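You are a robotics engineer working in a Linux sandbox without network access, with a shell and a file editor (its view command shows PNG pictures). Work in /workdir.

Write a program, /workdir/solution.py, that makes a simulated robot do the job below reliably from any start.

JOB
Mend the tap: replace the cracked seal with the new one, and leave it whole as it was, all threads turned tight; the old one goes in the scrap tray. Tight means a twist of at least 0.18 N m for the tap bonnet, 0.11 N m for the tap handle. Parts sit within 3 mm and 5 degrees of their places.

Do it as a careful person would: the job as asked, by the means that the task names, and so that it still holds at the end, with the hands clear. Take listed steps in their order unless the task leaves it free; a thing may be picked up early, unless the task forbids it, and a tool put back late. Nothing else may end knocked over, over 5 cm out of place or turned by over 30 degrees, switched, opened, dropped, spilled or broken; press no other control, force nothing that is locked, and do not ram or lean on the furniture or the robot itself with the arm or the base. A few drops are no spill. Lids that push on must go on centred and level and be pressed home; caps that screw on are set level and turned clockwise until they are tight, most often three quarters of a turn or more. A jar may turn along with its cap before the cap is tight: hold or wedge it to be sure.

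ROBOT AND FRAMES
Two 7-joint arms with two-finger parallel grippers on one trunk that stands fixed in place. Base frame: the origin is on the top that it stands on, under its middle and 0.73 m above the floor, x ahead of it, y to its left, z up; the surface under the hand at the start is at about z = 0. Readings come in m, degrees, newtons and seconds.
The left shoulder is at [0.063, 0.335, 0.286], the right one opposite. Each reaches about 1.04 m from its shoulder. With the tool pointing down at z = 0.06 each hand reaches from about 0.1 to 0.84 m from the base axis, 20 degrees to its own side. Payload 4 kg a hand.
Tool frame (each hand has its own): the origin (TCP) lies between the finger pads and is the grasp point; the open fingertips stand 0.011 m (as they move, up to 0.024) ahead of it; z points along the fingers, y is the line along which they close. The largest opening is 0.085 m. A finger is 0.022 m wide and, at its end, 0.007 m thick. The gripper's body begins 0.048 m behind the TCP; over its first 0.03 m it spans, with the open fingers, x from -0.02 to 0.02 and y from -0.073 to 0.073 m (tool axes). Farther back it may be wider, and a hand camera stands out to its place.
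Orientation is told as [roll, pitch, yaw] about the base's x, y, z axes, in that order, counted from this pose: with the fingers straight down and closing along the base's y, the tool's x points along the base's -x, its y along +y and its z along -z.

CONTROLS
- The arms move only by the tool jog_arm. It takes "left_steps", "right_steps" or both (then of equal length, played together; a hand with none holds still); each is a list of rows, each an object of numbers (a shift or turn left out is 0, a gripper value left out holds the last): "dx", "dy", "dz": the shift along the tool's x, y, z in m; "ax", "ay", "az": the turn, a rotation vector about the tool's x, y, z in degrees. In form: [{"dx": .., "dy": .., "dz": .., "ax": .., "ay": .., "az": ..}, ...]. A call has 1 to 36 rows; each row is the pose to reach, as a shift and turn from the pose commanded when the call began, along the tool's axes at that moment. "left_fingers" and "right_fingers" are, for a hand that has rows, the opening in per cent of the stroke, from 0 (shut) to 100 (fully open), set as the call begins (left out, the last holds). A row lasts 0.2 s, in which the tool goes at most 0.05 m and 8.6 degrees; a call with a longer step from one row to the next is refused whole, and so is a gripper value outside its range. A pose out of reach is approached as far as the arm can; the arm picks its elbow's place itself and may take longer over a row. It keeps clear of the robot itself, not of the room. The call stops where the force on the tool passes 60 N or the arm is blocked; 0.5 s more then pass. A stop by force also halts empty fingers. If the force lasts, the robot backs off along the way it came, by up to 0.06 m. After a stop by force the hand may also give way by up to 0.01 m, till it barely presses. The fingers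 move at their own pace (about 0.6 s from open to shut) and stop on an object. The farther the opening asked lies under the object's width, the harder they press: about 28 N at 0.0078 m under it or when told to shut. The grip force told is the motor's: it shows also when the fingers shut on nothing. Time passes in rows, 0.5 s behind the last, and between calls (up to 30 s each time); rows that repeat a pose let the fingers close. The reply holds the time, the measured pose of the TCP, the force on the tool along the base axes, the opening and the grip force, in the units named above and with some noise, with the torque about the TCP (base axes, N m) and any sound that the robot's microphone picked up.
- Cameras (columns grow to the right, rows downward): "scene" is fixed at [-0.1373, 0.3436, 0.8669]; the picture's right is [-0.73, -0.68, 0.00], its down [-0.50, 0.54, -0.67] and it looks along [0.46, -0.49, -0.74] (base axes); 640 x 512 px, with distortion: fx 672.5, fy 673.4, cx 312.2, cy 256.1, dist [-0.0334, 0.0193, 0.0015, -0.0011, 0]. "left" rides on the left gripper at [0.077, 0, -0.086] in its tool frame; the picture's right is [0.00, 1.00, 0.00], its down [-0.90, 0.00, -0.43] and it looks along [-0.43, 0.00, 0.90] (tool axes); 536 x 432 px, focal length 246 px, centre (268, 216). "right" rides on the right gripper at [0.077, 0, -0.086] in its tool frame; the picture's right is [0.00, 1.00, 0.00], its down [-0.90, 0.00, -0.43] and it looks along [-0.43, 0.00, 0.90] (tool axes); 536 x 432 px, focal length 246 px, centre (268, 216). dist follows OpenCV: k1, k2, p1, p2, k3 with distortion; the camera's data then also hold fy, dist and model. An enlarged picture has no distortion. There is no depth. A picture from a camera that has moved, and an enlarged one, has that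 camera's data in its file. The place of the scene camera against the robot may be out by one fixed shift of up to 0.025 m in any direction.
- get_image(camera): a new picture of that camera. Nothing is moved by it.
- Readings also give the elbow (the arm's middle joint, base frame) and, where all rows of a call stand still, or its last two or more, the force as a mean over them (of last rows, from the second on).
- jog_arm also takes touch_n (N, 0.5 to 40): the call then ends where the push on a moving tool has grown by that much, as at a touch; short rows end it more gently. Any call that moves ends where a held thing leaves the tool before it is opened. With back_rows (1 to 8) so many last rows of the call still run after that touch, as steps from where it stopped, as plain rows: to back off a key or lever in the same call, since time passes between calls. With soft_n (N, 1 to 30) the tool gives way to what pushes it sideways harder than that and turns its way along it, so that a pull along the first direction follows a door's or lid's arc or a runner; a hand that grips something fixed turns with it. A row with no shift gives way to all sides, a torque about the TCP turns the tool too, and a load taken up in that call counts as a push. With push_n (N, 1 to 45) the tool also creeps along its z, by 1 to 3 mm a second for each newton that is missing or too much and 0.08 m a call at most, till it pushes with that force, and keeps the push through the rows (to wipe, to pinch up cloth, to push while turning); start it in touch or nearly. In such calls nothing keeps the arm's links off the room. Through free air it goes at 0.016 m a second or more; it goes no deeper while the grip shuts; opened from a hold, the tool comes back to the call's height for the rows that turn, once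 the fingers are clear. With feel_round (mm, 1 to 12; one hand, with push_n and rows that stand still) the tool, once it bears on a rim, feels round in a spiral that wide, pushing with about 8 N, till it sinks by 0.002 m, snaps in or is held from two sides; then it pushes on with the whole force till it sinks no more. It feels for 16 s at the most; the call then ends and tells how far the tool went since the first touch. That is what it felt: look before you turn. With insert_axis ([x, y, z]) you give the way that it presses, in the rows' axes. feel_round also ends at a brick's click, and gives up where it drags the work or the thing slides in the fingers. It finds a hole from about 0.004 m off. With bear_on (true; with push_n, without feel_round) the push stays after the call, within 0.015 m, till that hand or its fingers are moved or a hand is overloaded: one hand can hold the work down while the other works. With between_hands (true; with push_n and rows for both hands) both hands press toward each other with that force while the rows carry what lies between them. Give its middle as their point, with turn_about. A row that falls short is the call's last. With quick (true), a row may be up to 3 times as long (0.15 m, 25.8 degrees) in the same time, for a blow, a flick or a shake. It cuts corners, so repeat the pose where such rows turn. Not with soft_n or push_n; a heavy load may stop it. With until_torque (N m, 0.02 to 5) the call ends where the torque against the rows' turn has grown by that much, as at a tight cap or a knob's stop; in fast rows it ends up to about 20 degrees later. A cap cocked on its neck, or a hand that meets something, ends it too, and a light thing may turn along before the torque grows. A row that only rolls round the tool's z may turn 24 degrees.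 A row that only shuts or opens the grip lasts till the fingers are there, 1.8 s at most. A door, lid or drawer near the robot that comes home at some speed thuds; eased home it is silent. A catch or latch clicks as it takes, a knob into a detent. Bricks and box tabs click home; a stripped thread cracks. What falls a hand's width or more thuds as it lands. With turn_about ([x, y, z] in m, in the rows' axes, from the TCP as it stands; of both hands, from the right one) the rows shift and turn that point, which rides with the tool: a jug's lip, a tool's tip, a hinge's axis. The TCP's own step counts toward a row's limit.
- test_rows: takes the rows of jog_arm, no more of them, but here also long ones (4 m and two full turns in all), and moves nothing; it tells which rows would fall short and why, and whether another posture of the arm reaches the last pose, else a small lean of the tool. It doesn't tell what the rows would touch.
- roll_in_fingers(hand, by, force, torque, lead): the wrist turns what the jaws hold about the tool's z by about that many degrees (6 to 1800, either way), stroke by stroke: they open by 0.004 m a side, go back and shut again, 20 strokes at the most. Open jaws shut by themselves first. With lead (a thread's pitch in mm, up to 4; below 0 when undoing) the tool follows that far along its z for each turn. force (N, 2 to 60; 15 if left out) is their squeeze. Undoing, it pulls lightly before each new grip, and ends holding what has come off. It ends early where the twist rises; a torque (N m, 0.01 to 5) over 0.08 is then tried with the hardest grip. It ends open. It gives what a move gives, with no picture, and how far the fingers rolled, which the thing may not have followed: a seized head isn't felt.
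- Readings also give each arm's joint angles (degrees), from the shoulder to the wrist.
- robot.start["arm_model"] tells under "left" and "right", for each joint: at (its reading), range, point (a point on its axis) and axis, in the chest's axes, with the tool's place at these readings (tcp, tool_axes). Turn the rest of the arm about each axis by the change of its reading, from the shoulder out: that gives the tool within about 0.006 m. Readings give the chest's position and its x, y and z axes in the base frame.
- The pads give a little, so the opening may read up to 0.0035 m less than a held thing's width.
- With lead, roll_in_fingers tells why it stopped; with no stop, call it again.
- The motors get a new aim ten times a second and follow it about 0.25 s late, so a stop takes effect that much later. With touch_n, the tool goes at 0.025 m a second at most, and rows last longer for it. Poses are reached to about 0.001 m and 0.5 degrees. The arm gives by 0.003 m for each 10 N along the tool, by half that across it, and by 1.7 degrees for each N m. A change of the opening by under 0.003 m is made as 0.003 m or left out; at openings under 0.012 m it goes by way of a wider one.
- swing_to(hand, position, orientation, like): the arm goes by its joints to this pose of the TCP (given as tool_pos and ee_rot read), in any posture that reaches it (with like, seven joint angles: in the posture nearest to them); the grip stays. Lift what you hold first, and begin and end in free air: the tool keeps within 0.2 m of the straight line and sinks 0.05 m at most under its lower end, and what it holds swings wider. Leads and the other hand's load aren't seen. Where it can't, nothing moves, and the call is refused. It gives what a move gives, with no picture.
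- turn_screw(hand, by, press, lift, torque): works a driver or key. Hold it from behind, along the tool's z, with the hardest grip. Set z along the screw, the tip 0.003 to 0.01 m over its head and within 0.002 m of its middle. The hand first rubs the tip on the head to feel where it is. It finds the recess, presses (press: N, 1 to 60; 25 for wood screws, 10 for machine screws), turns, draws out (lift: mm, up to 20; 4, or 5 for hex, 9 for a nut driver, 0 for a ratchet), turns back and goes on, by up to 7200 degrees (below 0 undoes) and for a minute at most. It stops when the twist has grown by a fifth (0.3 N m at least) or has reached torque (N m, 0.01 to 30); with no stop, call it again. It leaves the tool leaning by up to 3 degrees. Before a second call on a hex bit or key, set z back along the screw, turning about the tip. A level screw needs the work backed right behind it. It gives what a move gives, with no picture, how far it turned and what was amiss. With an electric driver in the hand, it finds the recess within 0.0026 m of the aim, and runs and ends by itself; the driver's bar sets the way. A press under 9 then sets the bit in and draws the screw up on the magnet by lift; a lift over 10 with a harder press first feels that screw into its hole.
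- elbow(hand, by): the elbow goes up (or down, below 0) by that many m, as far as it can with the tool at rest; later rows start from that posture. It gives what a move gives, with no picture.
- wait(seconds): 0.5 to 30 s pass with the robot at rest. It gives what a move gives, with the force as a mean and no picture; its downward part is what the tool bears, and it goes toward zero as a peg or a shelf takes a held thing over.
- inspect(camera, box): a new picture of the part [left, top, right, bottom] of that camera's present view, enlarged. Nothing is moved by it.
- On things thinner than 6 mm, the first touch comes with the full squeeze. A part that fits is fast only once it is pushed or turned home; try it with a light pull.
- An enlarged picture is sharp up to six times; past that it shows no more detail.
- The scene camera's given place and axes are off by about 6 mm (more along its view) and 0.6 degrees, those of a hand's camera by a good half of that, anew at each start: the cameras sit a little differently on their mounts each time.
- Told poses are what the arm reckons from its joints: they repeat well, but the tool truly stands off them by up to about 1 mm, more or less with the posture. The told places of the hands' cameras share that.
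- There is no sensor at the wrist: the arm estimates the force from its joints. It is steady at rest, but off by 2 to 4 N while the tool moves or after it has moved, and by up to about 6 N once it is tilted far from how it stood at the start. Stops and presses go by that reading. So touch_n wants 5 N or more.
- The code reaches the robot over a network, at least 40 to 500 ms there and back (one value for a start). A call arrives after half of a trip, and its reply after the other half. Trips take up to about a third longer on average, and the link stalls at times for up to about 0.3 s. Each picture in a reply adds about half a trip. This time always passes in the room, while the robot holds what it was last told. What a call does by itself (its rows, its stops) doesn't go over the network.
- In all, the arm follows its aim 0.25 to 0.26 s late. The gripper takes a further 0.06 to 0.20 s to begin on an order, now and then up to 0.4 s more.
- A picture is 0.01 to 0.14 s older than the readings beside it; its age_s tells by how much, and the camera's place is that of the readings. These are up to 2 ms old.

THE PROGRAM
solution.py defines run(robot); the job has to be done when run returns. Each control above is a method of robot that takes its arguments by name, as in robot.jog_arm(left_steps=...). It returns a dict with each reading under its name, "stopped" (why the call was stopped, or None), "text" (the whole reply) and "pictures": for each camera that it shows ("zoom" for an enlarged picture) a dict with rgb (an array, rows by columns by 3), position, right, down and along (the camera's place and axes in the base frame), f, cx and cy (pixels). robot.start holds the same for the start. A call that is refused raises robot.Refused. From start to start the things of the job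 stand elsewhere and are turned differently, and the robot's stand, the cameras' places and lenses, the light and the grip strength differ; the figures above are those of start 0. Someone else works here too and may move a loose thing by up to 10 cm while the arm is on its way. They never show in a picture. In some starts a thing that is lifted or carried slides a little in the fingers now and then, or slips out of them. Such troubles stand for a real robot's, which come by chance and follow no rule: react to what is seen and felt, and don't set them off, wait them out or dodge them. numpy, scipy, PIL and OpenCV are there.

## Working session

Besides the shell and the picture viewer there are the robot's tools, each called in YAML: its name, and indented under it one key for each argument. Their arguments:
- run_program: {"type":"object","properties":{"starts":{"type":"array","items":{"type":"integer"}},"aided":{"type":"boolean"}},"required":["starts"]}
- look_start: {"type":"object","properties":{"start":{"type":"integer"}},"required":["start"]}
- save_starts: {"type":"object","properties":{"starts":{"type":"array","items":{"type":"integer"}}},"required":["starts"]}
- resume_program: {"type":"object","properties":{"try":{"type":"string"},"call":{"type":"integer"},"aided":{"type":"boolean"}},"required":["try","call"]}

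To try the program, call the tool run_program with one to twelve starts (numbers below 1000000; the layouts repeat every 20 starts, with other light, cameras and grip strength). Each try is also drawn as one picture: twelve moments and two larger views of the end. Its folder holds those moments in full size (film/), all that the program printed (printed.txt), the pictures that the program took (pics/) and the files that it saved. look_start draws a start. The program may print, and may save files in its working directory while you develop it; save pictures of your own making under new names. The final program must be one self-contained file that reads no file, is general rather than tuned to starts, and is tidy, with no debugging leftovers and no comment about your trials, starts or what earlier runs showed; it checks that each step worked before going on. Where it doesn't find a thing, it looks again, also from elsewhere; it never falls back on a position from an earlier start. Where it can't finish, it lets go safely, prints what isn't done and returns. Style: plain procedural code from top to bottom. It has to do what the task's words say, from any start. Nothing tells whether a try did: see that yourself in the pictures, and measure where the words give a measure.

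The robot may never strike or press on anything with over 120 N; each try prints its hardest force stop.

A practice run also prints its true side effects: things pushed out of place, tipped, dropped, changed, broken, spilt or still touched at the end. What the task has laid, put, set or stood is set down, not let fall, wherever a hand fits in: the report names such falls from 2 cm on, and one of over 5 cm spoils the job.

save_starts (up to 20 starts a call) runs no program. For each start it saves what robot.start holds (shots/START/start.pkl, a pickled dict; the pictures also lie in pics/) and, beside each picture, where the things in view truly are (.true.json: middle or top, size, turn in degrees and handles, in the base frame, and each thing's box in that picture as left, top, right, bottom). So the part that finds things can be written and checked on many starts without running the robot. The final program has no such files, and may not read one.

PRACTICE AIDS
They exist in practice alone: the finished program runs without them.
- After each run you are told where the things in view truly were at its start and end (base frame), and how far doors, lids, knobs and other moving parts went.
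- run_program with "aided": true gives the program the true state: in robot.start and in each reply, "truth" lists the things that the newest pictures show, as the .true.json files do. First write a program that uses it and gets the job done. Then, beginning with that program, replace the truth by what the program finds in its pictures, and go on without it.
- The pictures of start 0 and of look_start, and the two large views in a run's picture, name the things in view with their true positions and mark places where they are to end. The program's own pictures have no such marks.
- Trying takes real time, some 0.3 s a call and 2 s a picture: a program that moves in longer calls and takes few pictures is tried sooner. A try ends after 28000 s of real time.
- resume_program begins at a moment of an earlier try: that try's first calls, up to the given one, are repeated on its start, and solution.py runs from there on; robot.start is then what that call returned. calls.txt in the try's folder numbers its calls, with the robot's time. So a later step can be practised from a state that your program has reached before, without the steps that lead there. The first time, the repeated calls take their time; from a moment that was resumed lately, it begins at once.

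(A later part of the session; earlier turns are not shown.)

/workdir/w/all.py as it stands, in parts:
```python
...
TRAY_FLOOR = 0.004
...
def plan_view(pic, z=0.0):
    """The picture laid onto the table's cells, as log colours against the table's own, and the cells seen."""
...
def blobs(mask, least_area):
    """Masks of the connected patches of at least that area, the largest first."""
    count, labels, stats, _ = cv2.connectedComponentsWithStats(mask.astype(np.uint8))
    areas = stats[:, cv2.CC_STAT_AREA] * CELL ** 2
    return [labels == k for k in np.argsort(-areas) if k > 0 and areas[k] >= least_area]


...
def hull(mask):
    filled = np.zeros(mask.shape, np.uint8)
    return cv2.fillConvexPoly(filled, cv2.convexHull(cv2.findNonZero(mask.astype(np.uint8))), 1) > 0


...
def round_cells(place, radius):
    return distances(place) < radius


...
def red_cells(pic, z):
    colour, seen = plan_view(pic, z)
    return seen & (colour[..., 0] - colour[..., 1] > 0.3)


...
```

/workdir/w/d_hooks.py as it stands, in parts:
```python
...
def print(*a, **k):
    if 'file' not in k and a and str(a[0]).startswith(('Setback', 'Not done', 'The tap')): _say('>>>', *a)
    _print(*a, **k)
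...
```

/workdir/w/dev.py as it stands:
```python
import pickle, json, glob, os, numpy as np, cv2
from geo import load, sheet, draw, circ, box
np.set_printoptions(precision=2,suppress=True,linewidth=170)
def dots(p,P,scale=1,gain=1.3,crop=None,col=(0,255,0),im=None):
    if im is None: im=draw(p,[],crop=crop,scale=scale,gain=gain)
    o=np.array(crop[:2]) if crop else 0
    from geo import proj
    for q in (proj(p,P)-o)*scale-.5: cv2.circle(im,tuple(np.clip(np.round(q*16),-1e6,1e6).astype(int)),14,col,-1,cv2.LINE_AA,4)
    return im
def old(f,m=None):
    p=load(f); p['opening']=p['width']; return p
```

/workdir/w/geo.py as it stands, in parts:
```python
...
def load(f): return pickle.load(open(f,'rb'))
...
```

```bash
cd /workdir/runs/035_start42; grep -n -v '  jog\|^.*   elbow' log.txt | cut -c1-230 | awk 'NR>25' | head -120
```

```text
97: 206.1 #91 plan left [303.0, 42.0, 64.0] [0.0, 0.1, 0.0] cost 0.0
99: 211.8 #93 held handle match 0.79 [1.2, 0.1, 23.7] [-0.1, -0.2] was [-0.7, 0.0, 24.6] [0.1, -0.1] err None 014_held_handle
101: 213.3 #95 held handle match 0.74 [1.3, -0.3, 23.6] [-0.0, -0.3] was [1.2, 0.1, 23.7] [-0.1, -0.2] err None 015_held_handle
106: 221.2 #100 see handle match 0.90 [304.6, 42.4, 39.5] [0.01, -0.0, 1.0] moved [0.6, 0.4, 0.0] err None 016_see_handle
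107: 221.2 #100 STEP ['bonnet']
108: 221.2 #100 unscrew ['bonnet']
109: 221.2 #101 plan left [120.0, -20.0, 106.0] [0.0, 0.0, 70.0] cost 8.6
142: 305.2 #133 put_aside ['left', 'left']
143: 305.2 #133 peaks [([340.0, 136.0], 0.24), ([400.0, 20.0], 0.23), ([382.0, 106.0], 0.22), ([338.0, 186.0], 0.21), ([416.0, 68.0], 0.2), ([386.0, 156.0], 0.19)]
144: 305.2 #134 plan left [340.0, 136.0, 28.0] [0.0, 0.0, 15.0] cost 0.1
146: 310.3 #136 held bonnet match 0.79 [-0.4, 0.3, 15.2] [-0.9, -0.3] was [-0.2, -0.0, 16.6] [0.0, 0.0] err None 017_held_bonnet
148: 311.9 #138 held bonnet match 0.70 [-0.1, 0.1, 15.2] [-1.0, -0.2] was [-0.4, 0.3, 15.2] [-0.9, -0.3] err None 018_held_bonnet
153: 321.0 #143 see bonnet match 0.75 [340.4, 136.4, 11.5] [0.01, 0.0, 1.0] moved [0.4, 0.4, 0.0] err None 019_see_bonnet
154: 321.0 #143 STEP []
155: 321.0 #143 scrap_old_seal []
156: 321.0 #143 pick_up ['cracked seal']
157: 321.0 #144 plan left [119.0, -20.0, 112.0] [0.0, 0.0, 0.0] cost 1.5
159: 326.5 #146 see cracked seal match 0.73 [119.2, -20.6, 91.6] [0.01, -0.0, 1.0] moved [0.1, -0.8, 0.1] err None 020_see_cracked_seal
162: 330.9 #149 see cracked seal match 0.70 [119.5, -20.3, 91.7] [0.0, -0.0, 1.0] moved [0.3, 0.3, 0.1] err None 021_see_cracked_seal
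167: 337.6 #154 held cracked seal match 0.83 [0.9, -0.2, 17.9] [-0.2, 0.1] was [0.1, 0.0, 20.6] [0.1, -0.1] err None 022_held_cracked_seal
168: 337.6 #155   test left hand would fall short: row 3, 4, 5, 6 (row 3: the arm would meet the other arm; short by 0.078 m and 33.0 degrees; another po
169: 337.6 #156   test left hand would fall short: row 3, 4, 5, 6 (row 3: the arm would meet the other arm; short by 0.141 m and 53.0 degrees; another po
170: 337.6 #157   test left hand would fall short: row 3, 4, 5, 6 (row 3: the arm would meet the other arm; short by 0.118 m and 28.0 degrees; another po
171: 337.6 #158   test left hand would fall short: row 3, 4, 5, 6 (row 3: the arm would meet the other arm; short by 0.133 m and 25.0 degrees; another po
172: 337.6 #159   test left hand would fall short: row 3, 4, 5, 6 (row 3: the arm would meet the other arm; short by 0.111 m and 33.0 degrees; another po
173: 337.6 #160 plan left [182.0, -326.0, 30.0] [0.0, 19.8, 75.0] cost 16.8
175: 346.6 #162 held cracked seal match 0.70 [0.4, 0.8, 18.0] [0.5, 0.1] was [0.9, -0.2, 17.9] [-0.2, 0.1] err None 023_held_cracked_seal
177: 349.0 #164 held cracked seal match 0.84 [0.4, 1.2, 17.6] [0.1, -0.0] was [0.4, 0.8, 18.0] [0.5, 0.1] err None 024_held_cracked_seal
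179: 350.6 #166 wide 025_wide_left
180: 350.6 #166 in_tray False [180.6, -332.4, 9.5]
181: 350.6 #166 find_tray []
183: 357.9 #168 wide 026_wide_left
185: 361.8 #170 wide 027_wide_right
187: 363.8 #172 wide 028_wide_left
189: 365.9 #174 wide 029_wide_right
191: 370.4 #176   test left hand would fall short: row 3, 4 (row 3: joint 4 at its end (1 is at the shoulder); short by 0.008 m and 2.0 degrees; another 
192: 370.4 #177   test left hand would fall short: row 3, 4 (row 3: joint 4 at its end (1 is at the shoulder); short by 0.008 m and 1.0 degrees; another 
193: 370.4 #178   test left hand would fall short: row 5, 6 (row 5: the arm would meet the other arm; short by 0.139 m and 0.0 degrees; no clear posture 
194: 370.4 #179   test left hand would fall short: row 3, 4 (row 3: joint 4 at its end (1 is at the shoulder); short by 0.009 m and 1.0 degrees; another 
195: 370.4 #180 plan left [183.0, -330.0, 30.0] [0.0, 10.1, 75.0] cost 13.1
197: 381.8 #182 held cracked seal match 0.75 [0.1, 0.9, 15.7] [0.7, -0.1] was [0.4, 1.2, 17.6] [0.1, -0.0] err None 030_held_cracked_seal
199: 383.3 #184 held cracked seal match 0.80 [0.4, 1.0, 15.8] [0.6, -0.0] was [0.1, 0.9, 15.7] [0.7, -0.1] err None 031_held_cracked_seal
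201: 384.9 #186 wide 032_wide_left
202: 384.9 #186 in_tray False [180.6, -332.6, 9.5]
203: 384.9 #186 find_tray []
205: 391.8 #188 wide 033_wide_left
207: 395.7 #190 wide 034_wide_right
209: 398.0 #192 wide 035_wide_left
211: 400.1 #194 wide 036_wide_right
213: 404.4 #196 plan left [180.0, -331.0, 28.0] [0.0, 0.6, 135.0] cost 2.6
216: 413.1 #199 held cracked seal match 0.70 [-1.1, 0.4, 8.6] [-1.7, 2.7] was [0.4, 1.0, 15.8] [0.6, -0.0] err None 037_held_cracked_seal
218: 415.4 #201 held cracked seal match 0.70 [-1.2, 0.7, 8.8] [-1.8, 1.8] was [-1.1, 0.4, 8.6] [-1.7, 2.7] err None 038_held_cracked_seal
220: 417.7 #203 wide 039_wide_left
221: 417.7 #203 in_tray True [180.1, -332.5, 9.5]
225: 426.3 #207 see cracked seal match 0.87 [179.6, -331.6, 9.6] [0.0, -0.0, 1.0] moved [-0.4, 1.0, 0.1] err None 040_see_cracked_seal
226: 426.3 #208 wide 041_wide_left
227: 426.3 #208 in_tray False [179.6, -331.6, 9.6]
228: 426.3 #208 find_tray []
230: 430.1 #210 wide 042_wide_left
232: 436.2 #212 wide 043_wide_right
234: 437.9 #214 wide 044_wide_left
236: 439.1 #216 wide 045_wide_right
237: 439.1 #216 >>> Setback: the scrap tray has moved.
238: 439.1 #216 free_the_hand []
240: 440.4 #217 scrap_old_seal []
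241: 440.4 #217 pick_up ['cracked seal']
243: 444.5 #219   test left hand would fall short: row 3, 4, 5, 6 (row 3: the arm would meet the other arm; short by 0.034 m and 38.0 degrees; another po
244: 444.5 #220   test left hand would fall short: row 3, 4, 5, 6 (row 3: the arm would meet the other arm; short by 0.142 m and 28.0 degrees; no clear p
245: 444.5 #221   test left hand would fall short: row 3, 4, 5, 6 (row 3: the arm would meet the other arm; short by 0.042 m and 39.0 degrees; another po
246: 444.5 #222   test left hand would fall short: row 3, 4, 5, 6 (row 3: the arm would meet the other arm; short by 0.058 m and 54.0 degrees; another po
247: 444.5 #223   test left hand would fall short: row 3, 4, 5, 6 (row 3: the arm would meet the other arm; short by 0.151 m and 28.0 degrees; no clear p
248: 444.5 #224   test left hand would fall short: row 1, 2, 3, 4, 5, 6 (row 1: joint 4 at its end (1 is at the shoulder); short by 0.018 m and 0.0 degre
249: 444.5 #225   test left hand would fall short: row 3, 4, 5, 6 (row 3: the arm would meet the other arm; short by 0.145 m and 29.0 degrees; no clear p
250: 444.5 #226   test left hand would fall short: row 3, 4, 6 (row 3: the arm would meet the robot's body; short by 0.017 m and 15.0 degrees; no clear p
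254: 457.5 #230    swing_to left [0.05, 0.33, 0.71] [280.0, 550.1, 419.8] [-36.1, -0.7, 8.9, 86.5, 0.2, 94.0, 124.9] 
255: 463.8 #231 plan right [180.0, -346.0, 31.0] [0.0, 45.0, -90.0] cost 37.5
261: 472.2 #237 see cracked seal match 0.94 [180.9, -330.3, 9.7] [0.0, -0.01, 1.0] moved [1.3, 1.2, 0.1] err None 046_see_cracked_seal
264: 476.7 #240 see cracked seal match 0.87 [181.0, -330.3, 9.9] [0.0, -0.01, 1.0] moved [0.1, -0.0, 0.2] err None 047_see_cracked_seal
269: 482.9 #245 held cracked seal match 0.85 [-5.7, -0.8, 27.0] [39.9, 1.1] was [-4.9, 0.0, 25.9] [40.2, 0.2] err None 048_held_cracked_seal
270: 482.9 #245 put_aside ['right', 'left']
271: 482.9 #245 peaks [([400.0, 20.0], 0.23), ([416.0, 68.0], 0.2), ([296.0, -34.0], 0.19), ([456.0, 36.0], 0.17), ([438.0, 114.0], 0.16), ([254.0, 90.0], 0.15)]
272: 482.9 #246 plan right [426.0, 106.0, 29.0] [0.0, 44.2, -150.0] cost 12.9
284: 506.0 #258 held cracked seal match 0.89 [-6.1, -1.5, 27.0] [40.3, 1.2] was [-5.7, -0.8, 27.0] [39.9, 1.1] err None 049_held_cracked_seal
289: 514.0 #263 see cracked seal match 0.92 [437.6, 113.1, 5.5] [0.0, 0.0, 1.0] moved [-0.4, -0.9, 0.0] err None 050_see_cracked_seal
290: 514.0 #263 pick_up ['cracked seal']
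299: 529.4 #272    swing_to right [0.06, -0.33, 0.71] [280.0, -550.6, 419.6] [-58.5, 0.0, -13.0, 85.9, -0.1, 94.0, 125.4] 
300: 535.1 #273 plan left [438.0, 113.0, 27.0] [0.0, 0.0, 30.0] cost 0.9
302: 539.5 #275 see cracked seal match 0.96 [436.2, 113.2, 5.7] [-0.0, -0.0, 1.0] moved [-1.4, 0.1, 0.1] err None 051_see_cracked_seal
305: 544.0 #278 see cracked seal match 0.85 [436.3, 113.0, 5.8] [-0.0, -0.01, 1.0] moved [0.1, -0.2, 0.2] err None 052_see_cracked_seal
310: 549.4 #282 >>> Setback: the cracked seal has slipped out of the fingers.
311: 549.4 #282 free_the_hand []
313: 552.5 #283 look_for ['cracked seal']
315: 555.5 #285 wide 053_wide_left
317: 559.5 #287 wide 054_wide_right
319: 561.6 #289 wide 055_wide_left
321: 563.8 #291 wide 056_wide_right
322: 563.8 #291 peaks [([436.0, 112.0], 0.7), ([334.0, 46.0], 0.41), ([362.0, 152.0], 0.14), ([368.0, 122.0], 0.13)]
323: 563.8 #291 identify ['cracked seal']
325: 568.8 #293 plan left [436.0, 112.0, 130.0] [0.0, 0.0, 15.0] cost 0.6
327: 571.9 #295 see cracked seal match 0.98 [435.6, 112.8, 5.5] [-0.0, -0.0, 1.0] moved [-0.4, 0.8, 0.0] err None 057_see_cracked_seal
328: 571.9 #295 see cracked seal match 0.46 [432.9, 112.1, 10.5] [0.97, 0.24, 0.0] moved [-3.1, 0.1, -0.0] err None 058_see_cracked_seal
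329: 571.9 #295 see cracked seal match 0.97 [435.3, 112.7, 6.5] [-0.01, -0.0, 1.0] moved [-0.3, -0.1, 1.0] err None 059_see_cracked_seal
330: 571.9 #296 plan left [436.0, 112.0, 130.0] [0.0, 0.0, 60.0] cost 0.4
332: 576.4 #298 see cracked seal match 0.91 [435.3, 113.0, 5.5] [-0.0, -0.01, 1.0] moved [-0.7, 1.0, 0.0] err None 060_see_cracked_seal
333: 576.4 #298 see cracked seal match 0.46 [437.6, 108.1, 10.5] [-0.54, 0.84, 0.0] moved [1.6, -3.9, -0.0] err None 061_see_cracked_seal
334: 576.4 #298 see cracked seal match 0.91 [435.2, 112.9, 5.8] [-0.0, -0.02, 1.0] moved [-0.0, -0.1, 0.3] err None 062_see_cracked_seal
335: 576.4 #299 plan left [436.0, 112.0, 130.0] [0.0, 0.0, 120.0] cost 0.8
337: 581.6 #301 see cracked seal match 0.92 [434.8, 113.3, 5.5] [0.0, -0.01, 1.0] moved [-1.2, 1.3, 0.0] err None 063_see_cracked_seal
338: 581.6 #301 see cracked seal match 0.57 [437.5, 109.9, 10.5] [-0.63, 0.78, 0.0] moved [1.5, -2.1, 0.0] err None 064_see_cracked_seal
339: 581.6 #301 see cracked seal match 0.93 [434.9, 113.2, 6.0] [0.0, -0.01, 1.0] moved [0.1, -0.1, 0.5] err None 065_see_cracked_seal
340: 581.6 #301 see cracked seal match 0.98 [435.6, 112.8, 5.6] [-0.01, -0.0, 1.0] moved [-0.0, 0.0, 0.0] err None 066_see_cracked_seal
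341: 581.6 #301 see cracked seal match 0.94 [435.3, 113.0, 5.5] [-0.0, -0.01, 1.0] moved [-0.3, 0.2, 0.0] err None 067_see_cracked_seal
342: 581.6 #301 see cracked seal match 0.91 [434.8, 113.3, 5.6] [-0.0, -0.01, 1.0] moved [-0.8, 0.6, 0.0] err None 068_see_cracked_seal
343: 581.6 #301 see cracked seal match 0.45 [432.9, 112.1, 10.5] [0.97, 0.25, 0.0] moved [-0.0, -0.0, -0.0] err None 069_see_cracked_seal
344: 581.6 #301 see cracked seal match 0.31 [432.1, 112.0, 10.5] [0.95, 0.3, -0.0] moved [-0.8, -0.0, 0.0] err None 070_see_cracked_seal
345: 581.6 #301 see cracked seal match 0.28 [434.3, 111.1, 10.5] [0.97, 0.23, 0.0] moved [1.4, -0.9, 0.0] err None 071_see_cracked_seal
346: 581.6 #301 see cracked seal match 0.98 [435.6, 112.8, 5.5] [-0.01, -0.01, 1.0] moved [0.3, -0.2, 0.0] err None 072_see_cracked_seal
347: 581.6 #301 see cracked seal match 0.91 [435.3, 113.0, 5.5] [-0.0, -0.01, 1.0] moved [0.0, 0.0, 0.0] err None 073_see_cracked_seal
348: 581.6 #301 see cracked seal match 0.94 [434.8, 113.3, 5.5] [0.0, -0.01, 1.0] moved [-0.5, 0.4, 0.0] err None 074_see_cracked_seal
349: 581.6 #301 see cracked seal match 0.36 [436.0, 109.8, 10.5] [-0.51, 0.86, 0.0] moved [-1.7, 1.7, 0.0] err None 075_see_cracked_seal
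```

View /workdir/runs/035_start42/film.png

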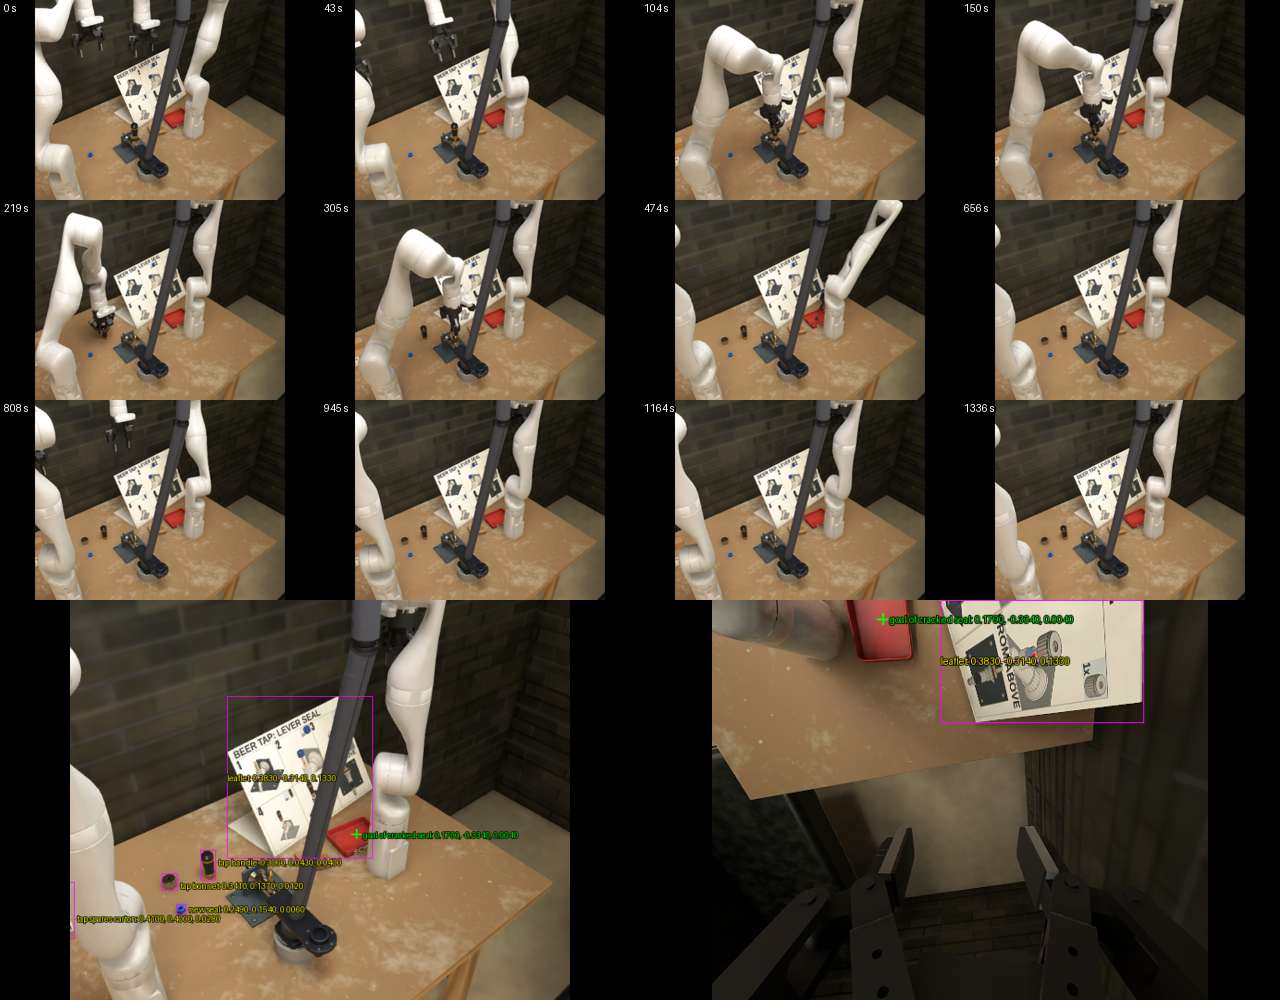

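```bash
cd /workdir/runs/035_start42; cat ../../w/show.py; python3 ../../w/show.py 2 025_wide_left.pkl 032_wide_left.pkl 039_wide_left.pkl 041_wide_left.pkl; grep -n -v '  jog\|^.*   elbow' log.txt | cut -c1-200 | awk 'NR>145' | grep -v 'see cracked' | head -90
```

```text
import sys; exec(open('/workdir/w/p_head.py').read()); exec(open('/workdir/w/v_core.py').read())
from dev import *
P={p['name']:p for p in PARTS}
ims=[]
for f in sys.argv[2:]:
    p=load(f); im=None
    if 'fit' in p:
        c,a=p['fit'][:2]
        if 'held' in f: c,a=p['tool'][0]+p['tool'][1]@c,p['tool'][1]@a
        im=dots(p,outline(p,P[p['part']],c,a)[0])
    else: im=draw(p,[],scale=1,gain=1.2)
    cv2.putText(im,f.split('runs/')[-1][:-4]+(' %.2f'%p['fit'][2] if 'fit' in p and len(p['fit'])>2 else ''),(4,14),0,.5,(255,255,0),1,cv2.LINE_AA); ims.append(im)
sheet(ims,int(sys.argv[1]))
358: 581.6 #301 scrap_old_seal []
359: 581.6 #301 pick_up ['cracked seal']
360: 581.6 #302 plan left [435.0, 113.0, 27.0] [0.0, 0.0, 60.0] cost 1.1
370: 599.2 #312 held cracked seal match 0.86 [-0.5, 0.8, 20.2] [0.3, 0.1] was [0.1, 0.0, 20.6] [0.4, -0.2] err None 086_held_cracked_seal
371: 599.2 #313   test left hand would fall short: row 3, 4 (row 3: joint 4, 6 at its end (1 is at the shoulder); short by 0.033 m and 5.0 degrees; anoth
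372: 599.2 #314   test left hand would fall short: row 3, 4 (row 3: the arm is stretched; short by 0.035 m and 4.0 degrees; another posture of the arm re
373: 599.2 #315   test left hand would fall short: row 3, 4, 5, 6 (row 3: the arm is stretched; short by 0.037 m and 0.0 degrees; another posture of the 
374: 599.2 #316   test left hand would fall short: row 5, 6 (row 5: the arm would meet the other arm; short by 0.148 m and 0.0 degrees; another posture o
375: 599.2 #317   test left hand would fall short: row 5, 6 (row 5: the arm would meet the other arm; short by 0.154 m and 0.0 degrees; another posture o
376: 599.2 #318 plan left [182.0, -331.0, 30.0] [0.0, 10.3, 60.0] cost 16.2
378: 611.8 #319 >>> Setback: the cracked seal has slipped out of the fingers.
379: 611.8 #319 free_the_hand []
381: 612.8 #320 look_for ['cracked seal']
383: 616.4 #322 wide 087_wide_left
385: 620.5 #324 wide 088_wide_right
387: 622.6 #326 wide 089_wide_left
389: 624.7 #328 wide 090_wide_right
390: 624.7 #328 peaks [([334.0, 46.0], 0.34), ([318.0, -174.0], 0.23), ([-60.0, -456.0], 0.13), ([-60.0, 328.0], 0.09)]
391: 624.7 #328 identify ['cracked seal']
393: 629.8 #330 plan left [334.0, 46.0, 130.0] [0.0, 0.0, 0.0] cost 0.1
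398: 632.9 #332 identify ['cracked seal']
399: 632.9 #332 identify ['cracked seal']
401: 638.8 #334 plan right [-60.0, -456.0, 190.0] [0.0, 0.0, -150.0] cost 24.1
406: 642.5 #336 identify ['cracked seal']
407: 642.5 #337   test right hand would fall short: row 3, 4, 5 (row 3: the arm would meet the robot's body; short by 0.752 m and 144.0 degrees; another 
408: 642.5 #338   test right hand would fall short: row 3, 4, 5 (row 3: the arm would meet the robot's body; short by 0.748 m and 129.0 degrees; another 
409: 642.5 #339   test right hand would fall short: row 3, 4, 5 (row 3: the arm would meet the robot's body; short by 0.756 m and 159.0 degrees; another 
410: 642.5 #340   test right hand would fall short: row 3, 4, 5 (row 3: the arm would meet the robot's body; short by 0.748 m and 115.0 degrees; another 
411: 642.5 #341   test right hand would fall short: row 3, 4, 5 (row 3: the arm would meet the robot's body; short by 0.735 m and 169.0 degrees; another 
412: 642.5 #342   test right hand would fall short: row 3, 4, 5 (row 3: the arm would meet the robot's body; short by 0.736 m and 155.0 degrees; another 
413: 642.5 #343   test right hand would fall short: row 3, 4, 5 (row 3: the arm would meet the robot's body; short by 0.748 m and 100.0 degrees; another 
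414: 642.5 #344   test right hand would fall short: row 3, 4, 5 (row 3: the arm would meet the robot's body; short by 0.748 m and 85.0 degrees; another p
415: 642.5 #345   test right hand would fall short: row 3, 4, 5 (row 3: the arm would meet the robot's body; short by 0.741 m and 141.0 degrees; another 
416: 642.5 #346   test right hand would fall short: row 3, 4, 5 (row 3: the arm would meet the robot's body; short by 0.748 m and 71.0 degrees; another p
417: 642.5 #347   test right hand would fall short: row 3, 4, 5 (row 3: the arm would meet the robot's body; short by 0.751 m and 144.0 degrees; another 
418: 642.5 #348   test right hand would fall short: row 3, 4, 5 (row 3: the arm would meet the robot's body; short by 0.747 m and 129.0 degrees; another 
419: 642.5 #349   test right hand would fall short: row 3, 4, 5 (row 3: the arm would meet the robot's body; short by 0.755 m and 159.0 degrees; another 
420: 642.5 #350   test right hand would fall short: row 3, 4, 5 (row 3: the arm would meet the robot's body; short by 0.748 m and 57.0 degrees; another p
421: 642.5 #351   test right hand would fall short: row 3, 4, 5 (row 3: the arm would meet the robot's body; short by 0.747 m and 115.0 degrees; another 
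422: 642.5 #352   test right hand would fall short: row 3, 4, 5 (row 3: the arm would meet the robot's body; short by 0.734 m and 169.0 degrees; another 
423: 642.5 #353   test right hand would fall short: row 3, 4, 5 (row 3: the arm would meet the robot's body; short by 0.735 m and 155.0 degrees; another 
424: 642.5 #354   test right hand would fall short: row 3, 4, 5 (row 3: the arm would meet the robot's body; short by 0.747 m and 100.0 degrees; another 
425: 642.5 #355   test right hand would fall short: row 3, 4, 5 (row 3: the arm would meet the robot's body; short by 0.747 m and 85.0 degrees; no clear 
426: 642.5 #356   test right hand would fall short: row 3, 4, 5 (row 3: the arm would meet the robot's body; short by 0.739 m and 141.0 degrees; another 
427: 642.5 #357   test right hand would fall short: row 3, 4, 5 (row 3: the arm would meet the robot's body; short by 0.747 m and 71.0 degrees; no clear 
428: 642.5 #358   test right hand would fall short: row 3, 4, 5 (row 3: the arm would meet the robot's body; short by 0.747 m and 43.0 degrees; no clear 
429: 642.5 #359   test right hand would fall short: row 3, 4, 5 (row 3: the arm would meet the robot's body; short by 0.748 m and 129.0 degrees; another 
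431: 655.7 #361   test left hand would fall short: row 3, 4, 5 (row 3: the arm would meet the robot's body; short by 0.197 m and 42.0 degrees; another po
432: 655.7 #362   test left hand would fall short: row 3, 4, 5 (row 3: the arm would meet the robot's body; short by 0.222 m and 54.0 degrees; another po
433: 655.7 #363   test left hand would fall short: row 3, 4, 5 (row 3: the arm would meet the robot's body; short by 0.21 m and 38.0 degrees; another pos
434: 655.7 #364   test left hand would fall short: row 3, 4, 5 (row 3: the arm would meet the robot's body; short by 0.209 m and 58.0 degrees; another po
435: 655.7 #365   test left hand would fall short: row 3, 4, 5 (row 3: the arm would meet the robot's body; short by 0.187 m and 28.0 degrees; another po
436: 655.7 #366   test left hand would fall short: row 3, 4, 5 (row 3: the arm would meet the robot's body; short by 0.198 m and 23.0 degrees; another po
437: 655.7 #367   test right hand would fall short: row 3, 4, 5 (row 3: the arm would meet the other arm; short by 0.086 m and 0.0 degrees; no clear post
438: 655.7 #368   test left hand would fall short: row 3, 4, 5 (row 3: the arm would meet the robot's body; short by 0.214 m and 67.0 degrees; another po
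439: 655.7 #369   test left hand would fall short: row 3, 4, 5 (row 3: the arm would meet the robot's body; short by 0.175 m and 15.0 degrees; no clear p
440: 655.7 #370   test left hand would fall short: row 3, 4, 5 (row 3: the arm would meet the robot's body; short by 0.219 m and 75.0 degrees; another po
441: 655.7 #371   test left hand would fall short: row 3, 4, 5 (row 3: the arm would meet the robot's body; short by 0.209 m and 63.0 degrees; no clear p
442: 655.7 #372   test left hand would fall short: row 3, 4, 5 (row 3: the arm would meet the robot's body; short by 0.223 m and 84.0 degrees; no clear p
443: 655.7 #373   test left hand would fall short: row 3, 4, 5 (row 3: the arm would meet the robot's body; short by 0.185 m and 10.0 degrees; no clear p
444: 655.7 #374 plan right [-60.0, 328.0, 190.0] [0.0, 0.0, 75.0] cost 16.3
449: 672.3 #378 identify ['cracked seal']
451: 673.6 #380 wide 097_wide_right
453: 674.9 #382 wide 098_wide_left
455: 676.3 #384 wide 099_wide_right
457: 677.7 #386 wide 100_wide_left
458: 677.7 #386 peaks [([550.0, 386.0], 0.14), ([50.0, 368.0], 0.13), ([116.0, 320.0], 0.12), ([328.0, 356.0], 0.12)]
459: 677.7 #386 identify ['cracked seal']
460: 677.7 #386 identify ['cracked seal']
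461: 677.7 #386 identify ['cracked seal']
462: 677.7 #386 identify ['cracked seal']
469: 685.3 #392 identify ['cracked seal']
471: 686.6 #394 wide 101_wide_right
473: 690.3 #396 wide 102_wide_left
475: 691.7 #398 wide 103_wide_right
477: 693.8 #400 wide 104_wide_left
478: 693.8 #400 peaks [([310.0, -184.0], 0.36), ([332.0, 54.0], 0.31), ([284.0, -148.0], 0.29), ([202.0, -52.0], 0.23)]
479: 693.8 #400 identify ['cracked seal']
480: 693.8 #400 identify ['cracked seal']
484: 699.1 #403 identify ['cracked seal']
485: 699.1 #403 identify ['cracked seal']
489: 702.6 #406 identify ['cracked seal']
496: 708.8 #412 >>> Setback: the right arm did not get to where it was sent.
497: 708.8 #412 free_the_hand []
499: 711.7 #413 look_for ['cracked seal']
501: 712.8 #415 wide 105_wide_right
503: 715.2 #417 wide 106_wide_left
505: 716.7 #419 wide 107_wide_right
507: 718.9 #421 wide 108_wide_left
508: 718.9 #421 peaks [([316.0, -172.0], 0.4), ([332.0, 52.0], 0.31), ([380.0, -190.0], 0.18), ([526.0, -254.0], 0.12)]
```

View /workdir/w/m.png

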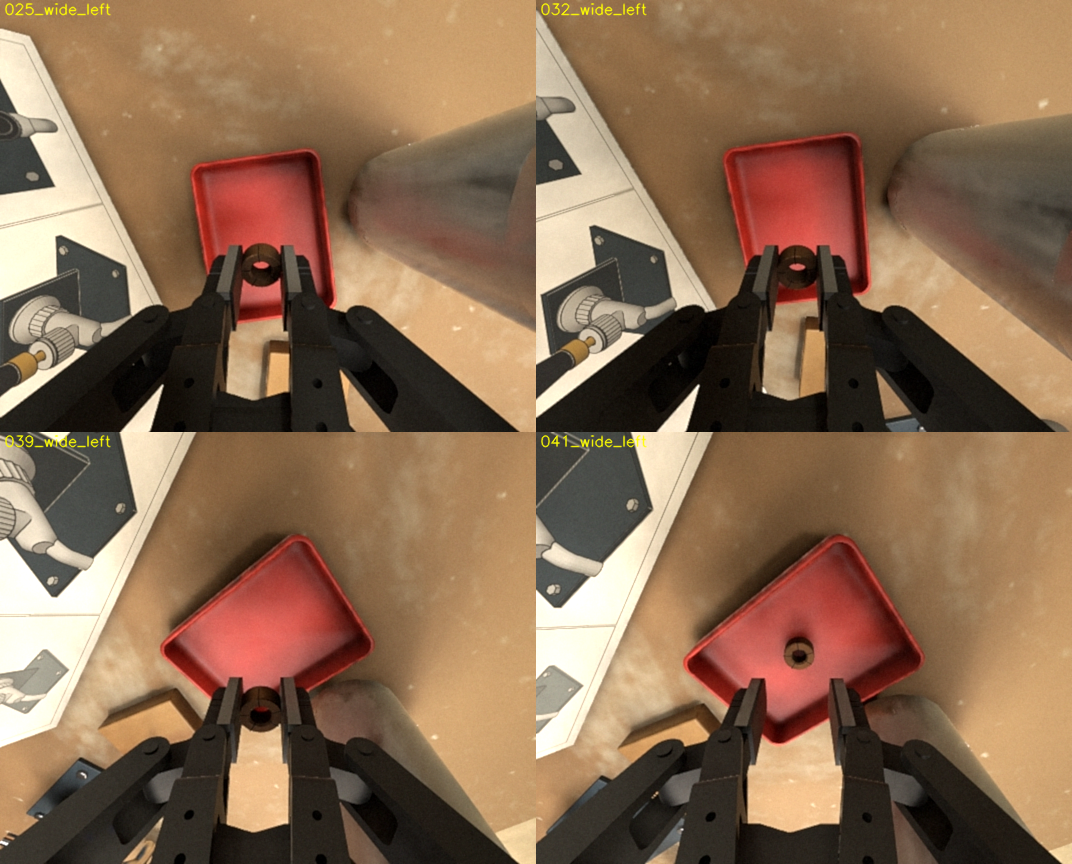

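```bash
cd /workdir/runs/035_start42; python3 ../../w/show.py 2 088_wide_right.pkl 090_wide_right.pkl 103_wide_right.pkl 107_wide_right.pkl; sed -n 376,380p log.txt | cut -c1-300;  sed -n 444,449p log.txt | cut -c1-300; sed -n 489,496p log.txt | cut -c1-300
```

```text
 599.2 #318 plan left [182.0, -331.0, 30.0] [0.0, 10.3, 60.0] cost 16.2
 599.2 #319   jog l travel 27 [284.3, -149.9, 326.0] [0.1, 5.9, 59.9] F [0.7, 1.2, 0.8] Tz -0.09 w 17.3 0.0 el 0.65 stopped in row 15 (left hand): the held thing left the tool; the commanded pose is now the measured one ['heard: thud']
 611.8 #319 >>> Setback: the cracked seal has slipped out of the fingers.
 611.8 #319 free_the_hand []
 611.8 #320   jog l feel_to 1 [283.9, -150.0, 326.0] [0.0, 6.1, 59.9] F [1.4, 0.4, 0.6] Tz -0.07 w 17.3 0.0 el 0.65  
 655.7 #374 plan right [-60.0, 328.0, 190.0] [0.0, 0.0, 75.0] cost 16.3
 655.7 #375   jog r travel 18 [34.8, 82.4, 255.6] [0.2, 0.2, 26.1] F [-0.2, -1.6, 0.8] Tz -0.19 w 59.5 0.0 el 0.61  ['the right forearm leant on something, up to 7 N']
 665.5 #376   jog r travel 8 [-54.7, 313.6, 193.8] [0.0, 0.3, 72.1] F [-0.6, -0.2, 1.0] Tz 0.06 w 60.2 0.1 el 0.53  
 669.7 #377   jog r travel 2 [-55.7, 314.2, 193.2] [0.0, 0.1, 72.1] F [-0.2, -1.6, 1.5] Tz -0.01 w 59.5 0.1 el 0.53  
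 671.4 #378   jog r travel 2 [-56.4, 315.9, 192.8] [0.0, 0.2, 72.6] F [-0.3, -1.6, 1.6] Tz 0.1 w 59.5 0.1 el 0.53  
 672.3 #378 identify ['cracked seal']
 702.6 #406 identify ['cracked seal']
 702.6 #407   jog r travel 18 [-48.6, 305.6, 197.3] [0.0, 0.2, 71.1] F [-1.5, -0.9, 1.2] Tz -0.08 w 59.5 0.1 el 0.54  
 704.1 #408   jog r travel 23 [-48.6, 305.6, 197.3] [0.0, 0.2, 71.1] F [-1.5, -0.9, 1.1] Tz -0.08 w 59.5 0.0 el 0.54  
 705.0 #409   jog r travel 18 [-48.6, 305.6, 197.3] [0.0, 0.2, 71.1] F [-1.5, -0.9, 1.1] Tz -0.07 w 59.5 0.1 el 0.54  
 706.0 #410   jog r travel 23 [-48.6, 305.6, 197.3] [0.0, 0.2, 71.1] F [-1.5, -1.0, 1.1] Tz -0.07 w 59.5 0.0 el 0.54  
 706.9 #411   jog r travel 18 [-48.7, 305.6, 197.3] [0.0, 0.2, 71.1] F [-1.5, -0.9, 1.1] Tz -0.08 w 59.5 0.0 el 0.54  
 707.9 #412   jog r travel 23 [-48.6, 305.6, 197.3] [0.0, 0.2, 71.1] F [-1.6, -0.9, 1.1] Tz -0.08 w 59.5 0.1 el 0.54  
 708.8 #412 >>> Setback: the right arm did not get to where it was sent.
```

View /workdir/w/m.png

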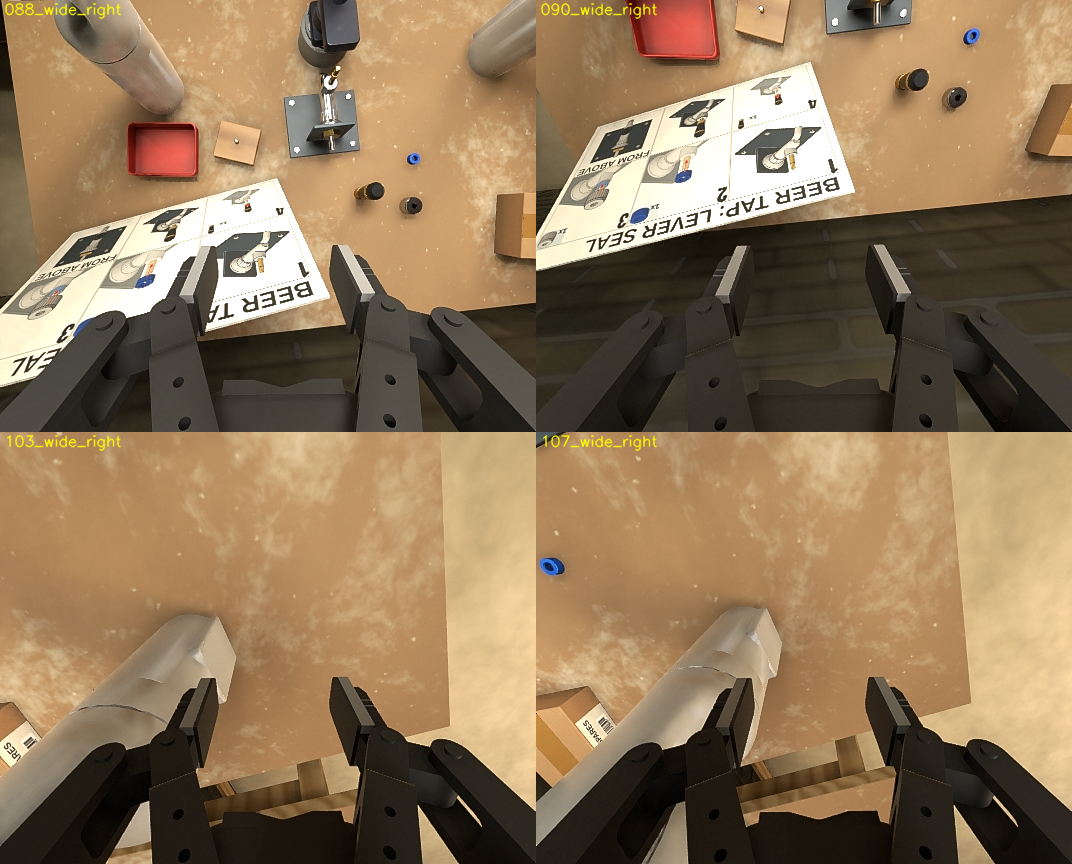

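```bash
cd /workdir/runs/035_start42; ls film pics | head -40; ls pics | wc -l; python3 - <<'E'
import pickle,numpy as np,cv2
ims=[]
for f in ['087_wide_left','089_wide_left']:
    p=pickle.load(open(f+'.pkl','rb')); ims.append(cv2.resize(p['rgb'][:300],None,fx=2.4,fy=2.4,interpolation=cv2.INTER_CUBIC))
cv2.imwrite('/workdir/w/m.png',np.vstack(ims)[...,::-1])
E
```

```text
film:
00_0s.png
01_43s.png
02_104s.png
03_150s.png
04_219s.png
05_305s.png
06_474s.png
07_656s.png
08_808s.png
09_945s.png
10_1164s.png
11_1336s.png

pics:
000_left.json
000_left.png
000_right.json
000_right.png
000_scene.json
000_scene.png
003_right.json
003_right.png
006_left.json
006_left.png
008_right.json
008_right.png
010_left.json
010_left.png
015_left.json
015_left.png
016_zoom.json
016_zoom.png
021_right.json
021_right.png
023_zoom.json
023_zoom.png
027_right.json
027_right.png
030_left.json
356
```

View /workdir/w/m.png

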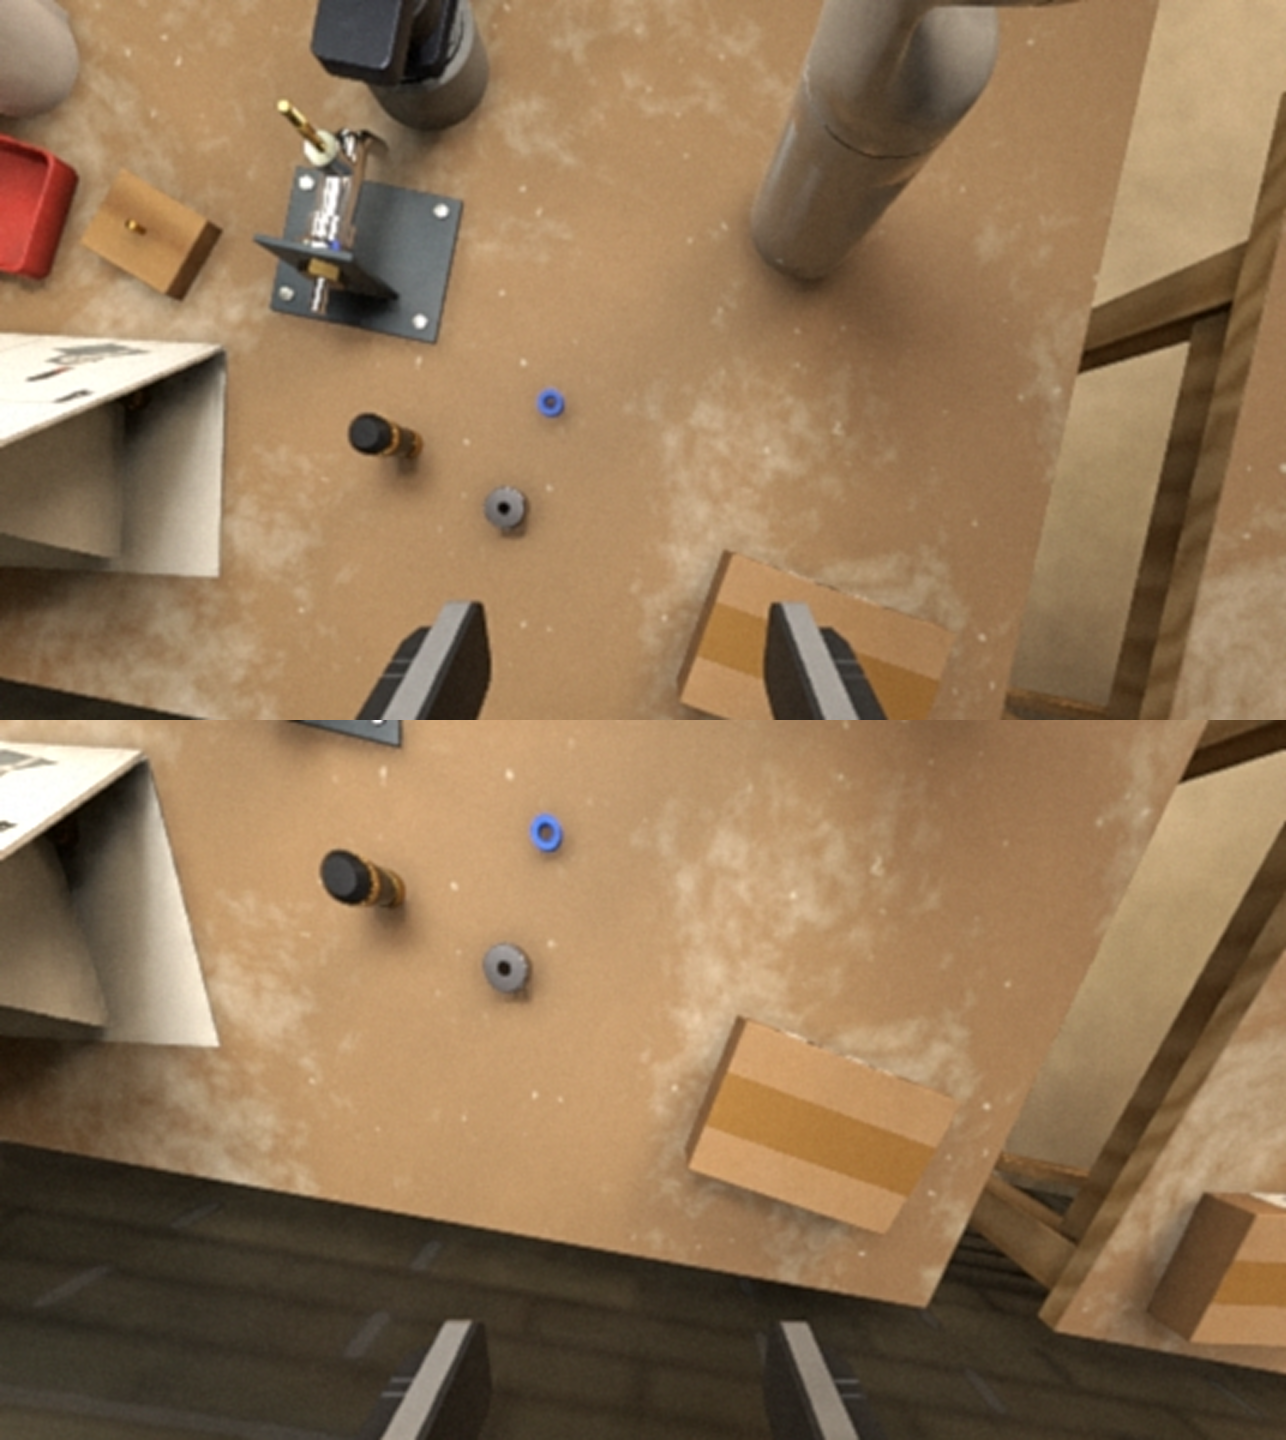

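```bash
cd /workdir/w; cat dev.py | head -40; cat > t30.py <<'E'
import glob,re
exec(open('all.py').read())
from dev import load
res=[]
for d in sorted(glob.glob('/workdir/runs/0[23]*_start*')):
    try: L=open(d+'/log.txt').read().split('\n')
    except: continue
    for i,l in enumerate(L):
        if ' in_tray ' in l and 'wide' in L[i-1]:
            place=np.array(eval(l[l.index('['):]))/1000
            try: p=load(d+'/'+L[i-1].split()[-1]+'.pkl')
            except Exception as e: continue
            if 'tool' not in p: continue
            colour,seen=plan_view(p,TRAY_FLOOR)
            ring = round_cells(place, 0.03) & ~round_cells(place, 0.02)
            r=(colour[...,0]-colour[...,1])
            b=blobs(red_cells(p,TRAY_FLOOR)&round_cells(place,0.1),0.001)
            h=hull(sum(b)>0)[round_cells(place,0.03)].mean() if b else 0
            print(d[-11:],l.split()[3],'ring %.2f'%red_cells(p,TRAY_FLOOR)[ring].mean(),'p20 %.2f'%np.percentile(r[ring&seen],20),'hull %.2f'%h, len(b), 'out98 %.2f'%np.percentile(r[seen&round_cells(place,0.2)&~round_cells(place,0.11)],98))
E
python3 t30.py | awk '{print}' | sort -k6 -n | head -40
```

```text
import pickle, json, glob, os, numpy as np, cv2
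from geo import load, sheet, draw, circ, box
np.set_printoptions(precision=2,suppress=True,linewidth=170)
def dots(p,P,scale=1,gain=1.3,crop=None,col=(0,255,0),im=None):
    if im is None: im=draw(p,[],crop=crop,scale=scale,gain=gain)
    o=np.array(crop[:2]) if crop else 0
    from geo import proj
    for q in (proj(p,P)-o)*scale-.5: cv2.circle(im,tuple(np.clip(np.round(q*16),-1e6,1e6).astype(int)),14,col,-1,cv2.LINE_AA,4)
    return im
def old(f,m=None):
    p=load(f); p['opening']=p['width']; return p
035_start42 False ring 0.52 p20 0.27 hull 1.00 2 out98 -0.11
035_start42 True ring 0.83 p20 0.31 hull 0.99 1 out98 -0.09
022_start16 True ring 0.70 p20 0.33 hull 1.00 1 out98 -0.01
022_start16 True ring 0.74 p20 0.35 hull 0.93 1 out98 -0.03
029_start22 True ring 0.76 p20 0.38 hull 0.96 1 out98 -0.05
035_start42 False ring 0.52 p20 0.39 hull 0.67 1 out98 -0.04
029_start22 True ring 0.81 p20 0.40 hull 1.00 1 out98 -0.03
035_start42 False ring 0.70 p20 0.40 hull 0.95 1 out98 -0.04
022_start14 True ring 0.76 p20 0.47 hull 0.94 1 out98 0.04
035_start52 True ring 0.84 p20 0.48 hull 0.93 1 out98 0.00
022_start12 True ring 0.80 p20 0.49 hull 0.91 1 out98 -0.01
027_start12 True ring 0.79 p20 0.49 hull 0.91 1 out98 -0.01
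028_start12 True ring 0.80 p20 0.49 hull 0.91 1 out98 -0.01
035_start41 True ring 1.00 p20 0.49 hull 1.00 1 out98 0.01
022_start12 True ring 0.83 p20 0.50 hull 1.00 1 out98 -0.03
026_start12 True ring 0.81 p20 0.50 hull 0.92 1 out98 -0.01
028_start12 True ring 0.84 p20 0.50 hull 1.00 1 out98 -0.02
035_start52 True ring 0.84 p20 0.50 hull 1.00 1 out98 -0.03
026_start12 True ring 0.83 p20 0.51 hull 1.00 1 out98 -0.01
027_start12 True ring 0.82 p20 0.51 hull 1.00 1 out98 -0.01
/021_start9 True ring 1.00 p20 0.52 hull 1.00 1 out98 -0.02
029_start19 True ring 1.00 p20 0.52 hull 1.00 1 out98 0.06
022_start14 True ring 0.77 p20 0.53 hull 1.00 1 out98 0.10
035_start41 True ring 0.95 p20 0.53 hull 1.00 1 out98 -0.04
029_start21 True ring 1.00 p20 0.54 hull 1.00 1 out98 0.11
029_start24 True ring 1.00 p20 0.54 hull 1.00 1 out98 0.03
029_start10 True ring 1.00 p20 0.55 hull 1.00 1 out98 0.11
029_start25 True ring 1.00 p20 0.55 hull 1.00 1 out98 0.06
035_start44 True ring 1.00 p20 0.55 hull 1.00 1 out98 0.05
029_start11 True ring 1.00 p20 0.56 hull 1.00 1 out98 0.08
029_start20 True ring 1.00 p20 0.56 hull 1.00 1 out98 0.01
/021_start9 True ring 0.87 p20 0.57 hull 1.00 1 out98 -0.01
022_start17 True ring 1.00 p20 0.57 hull 1.00 1 out98 0.11
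035_start40 True ring 1.00 p20 0.57 hull 1.00 1 out98 0.01
035_start44 True ring 0.92 p20 0.57 hull 1.00 1 out98 0.07
029_start13 True ring 1.00 p20 0.58 hull 1.00 1 out98 0.05
029_start15 True ring 1.00 p20 0.58 hull 1.00 1 out98 0.08
029_start19 True ring 0.96 p20 0.58 hull 1.00 1 out98 0.11
029_start23 True ring 1.00 p20 0.58 hull 1.00 1 out98 0.12
035_start46 True ring 1.00 p20 0.58 hull 1.00 1 out98 0.09
```

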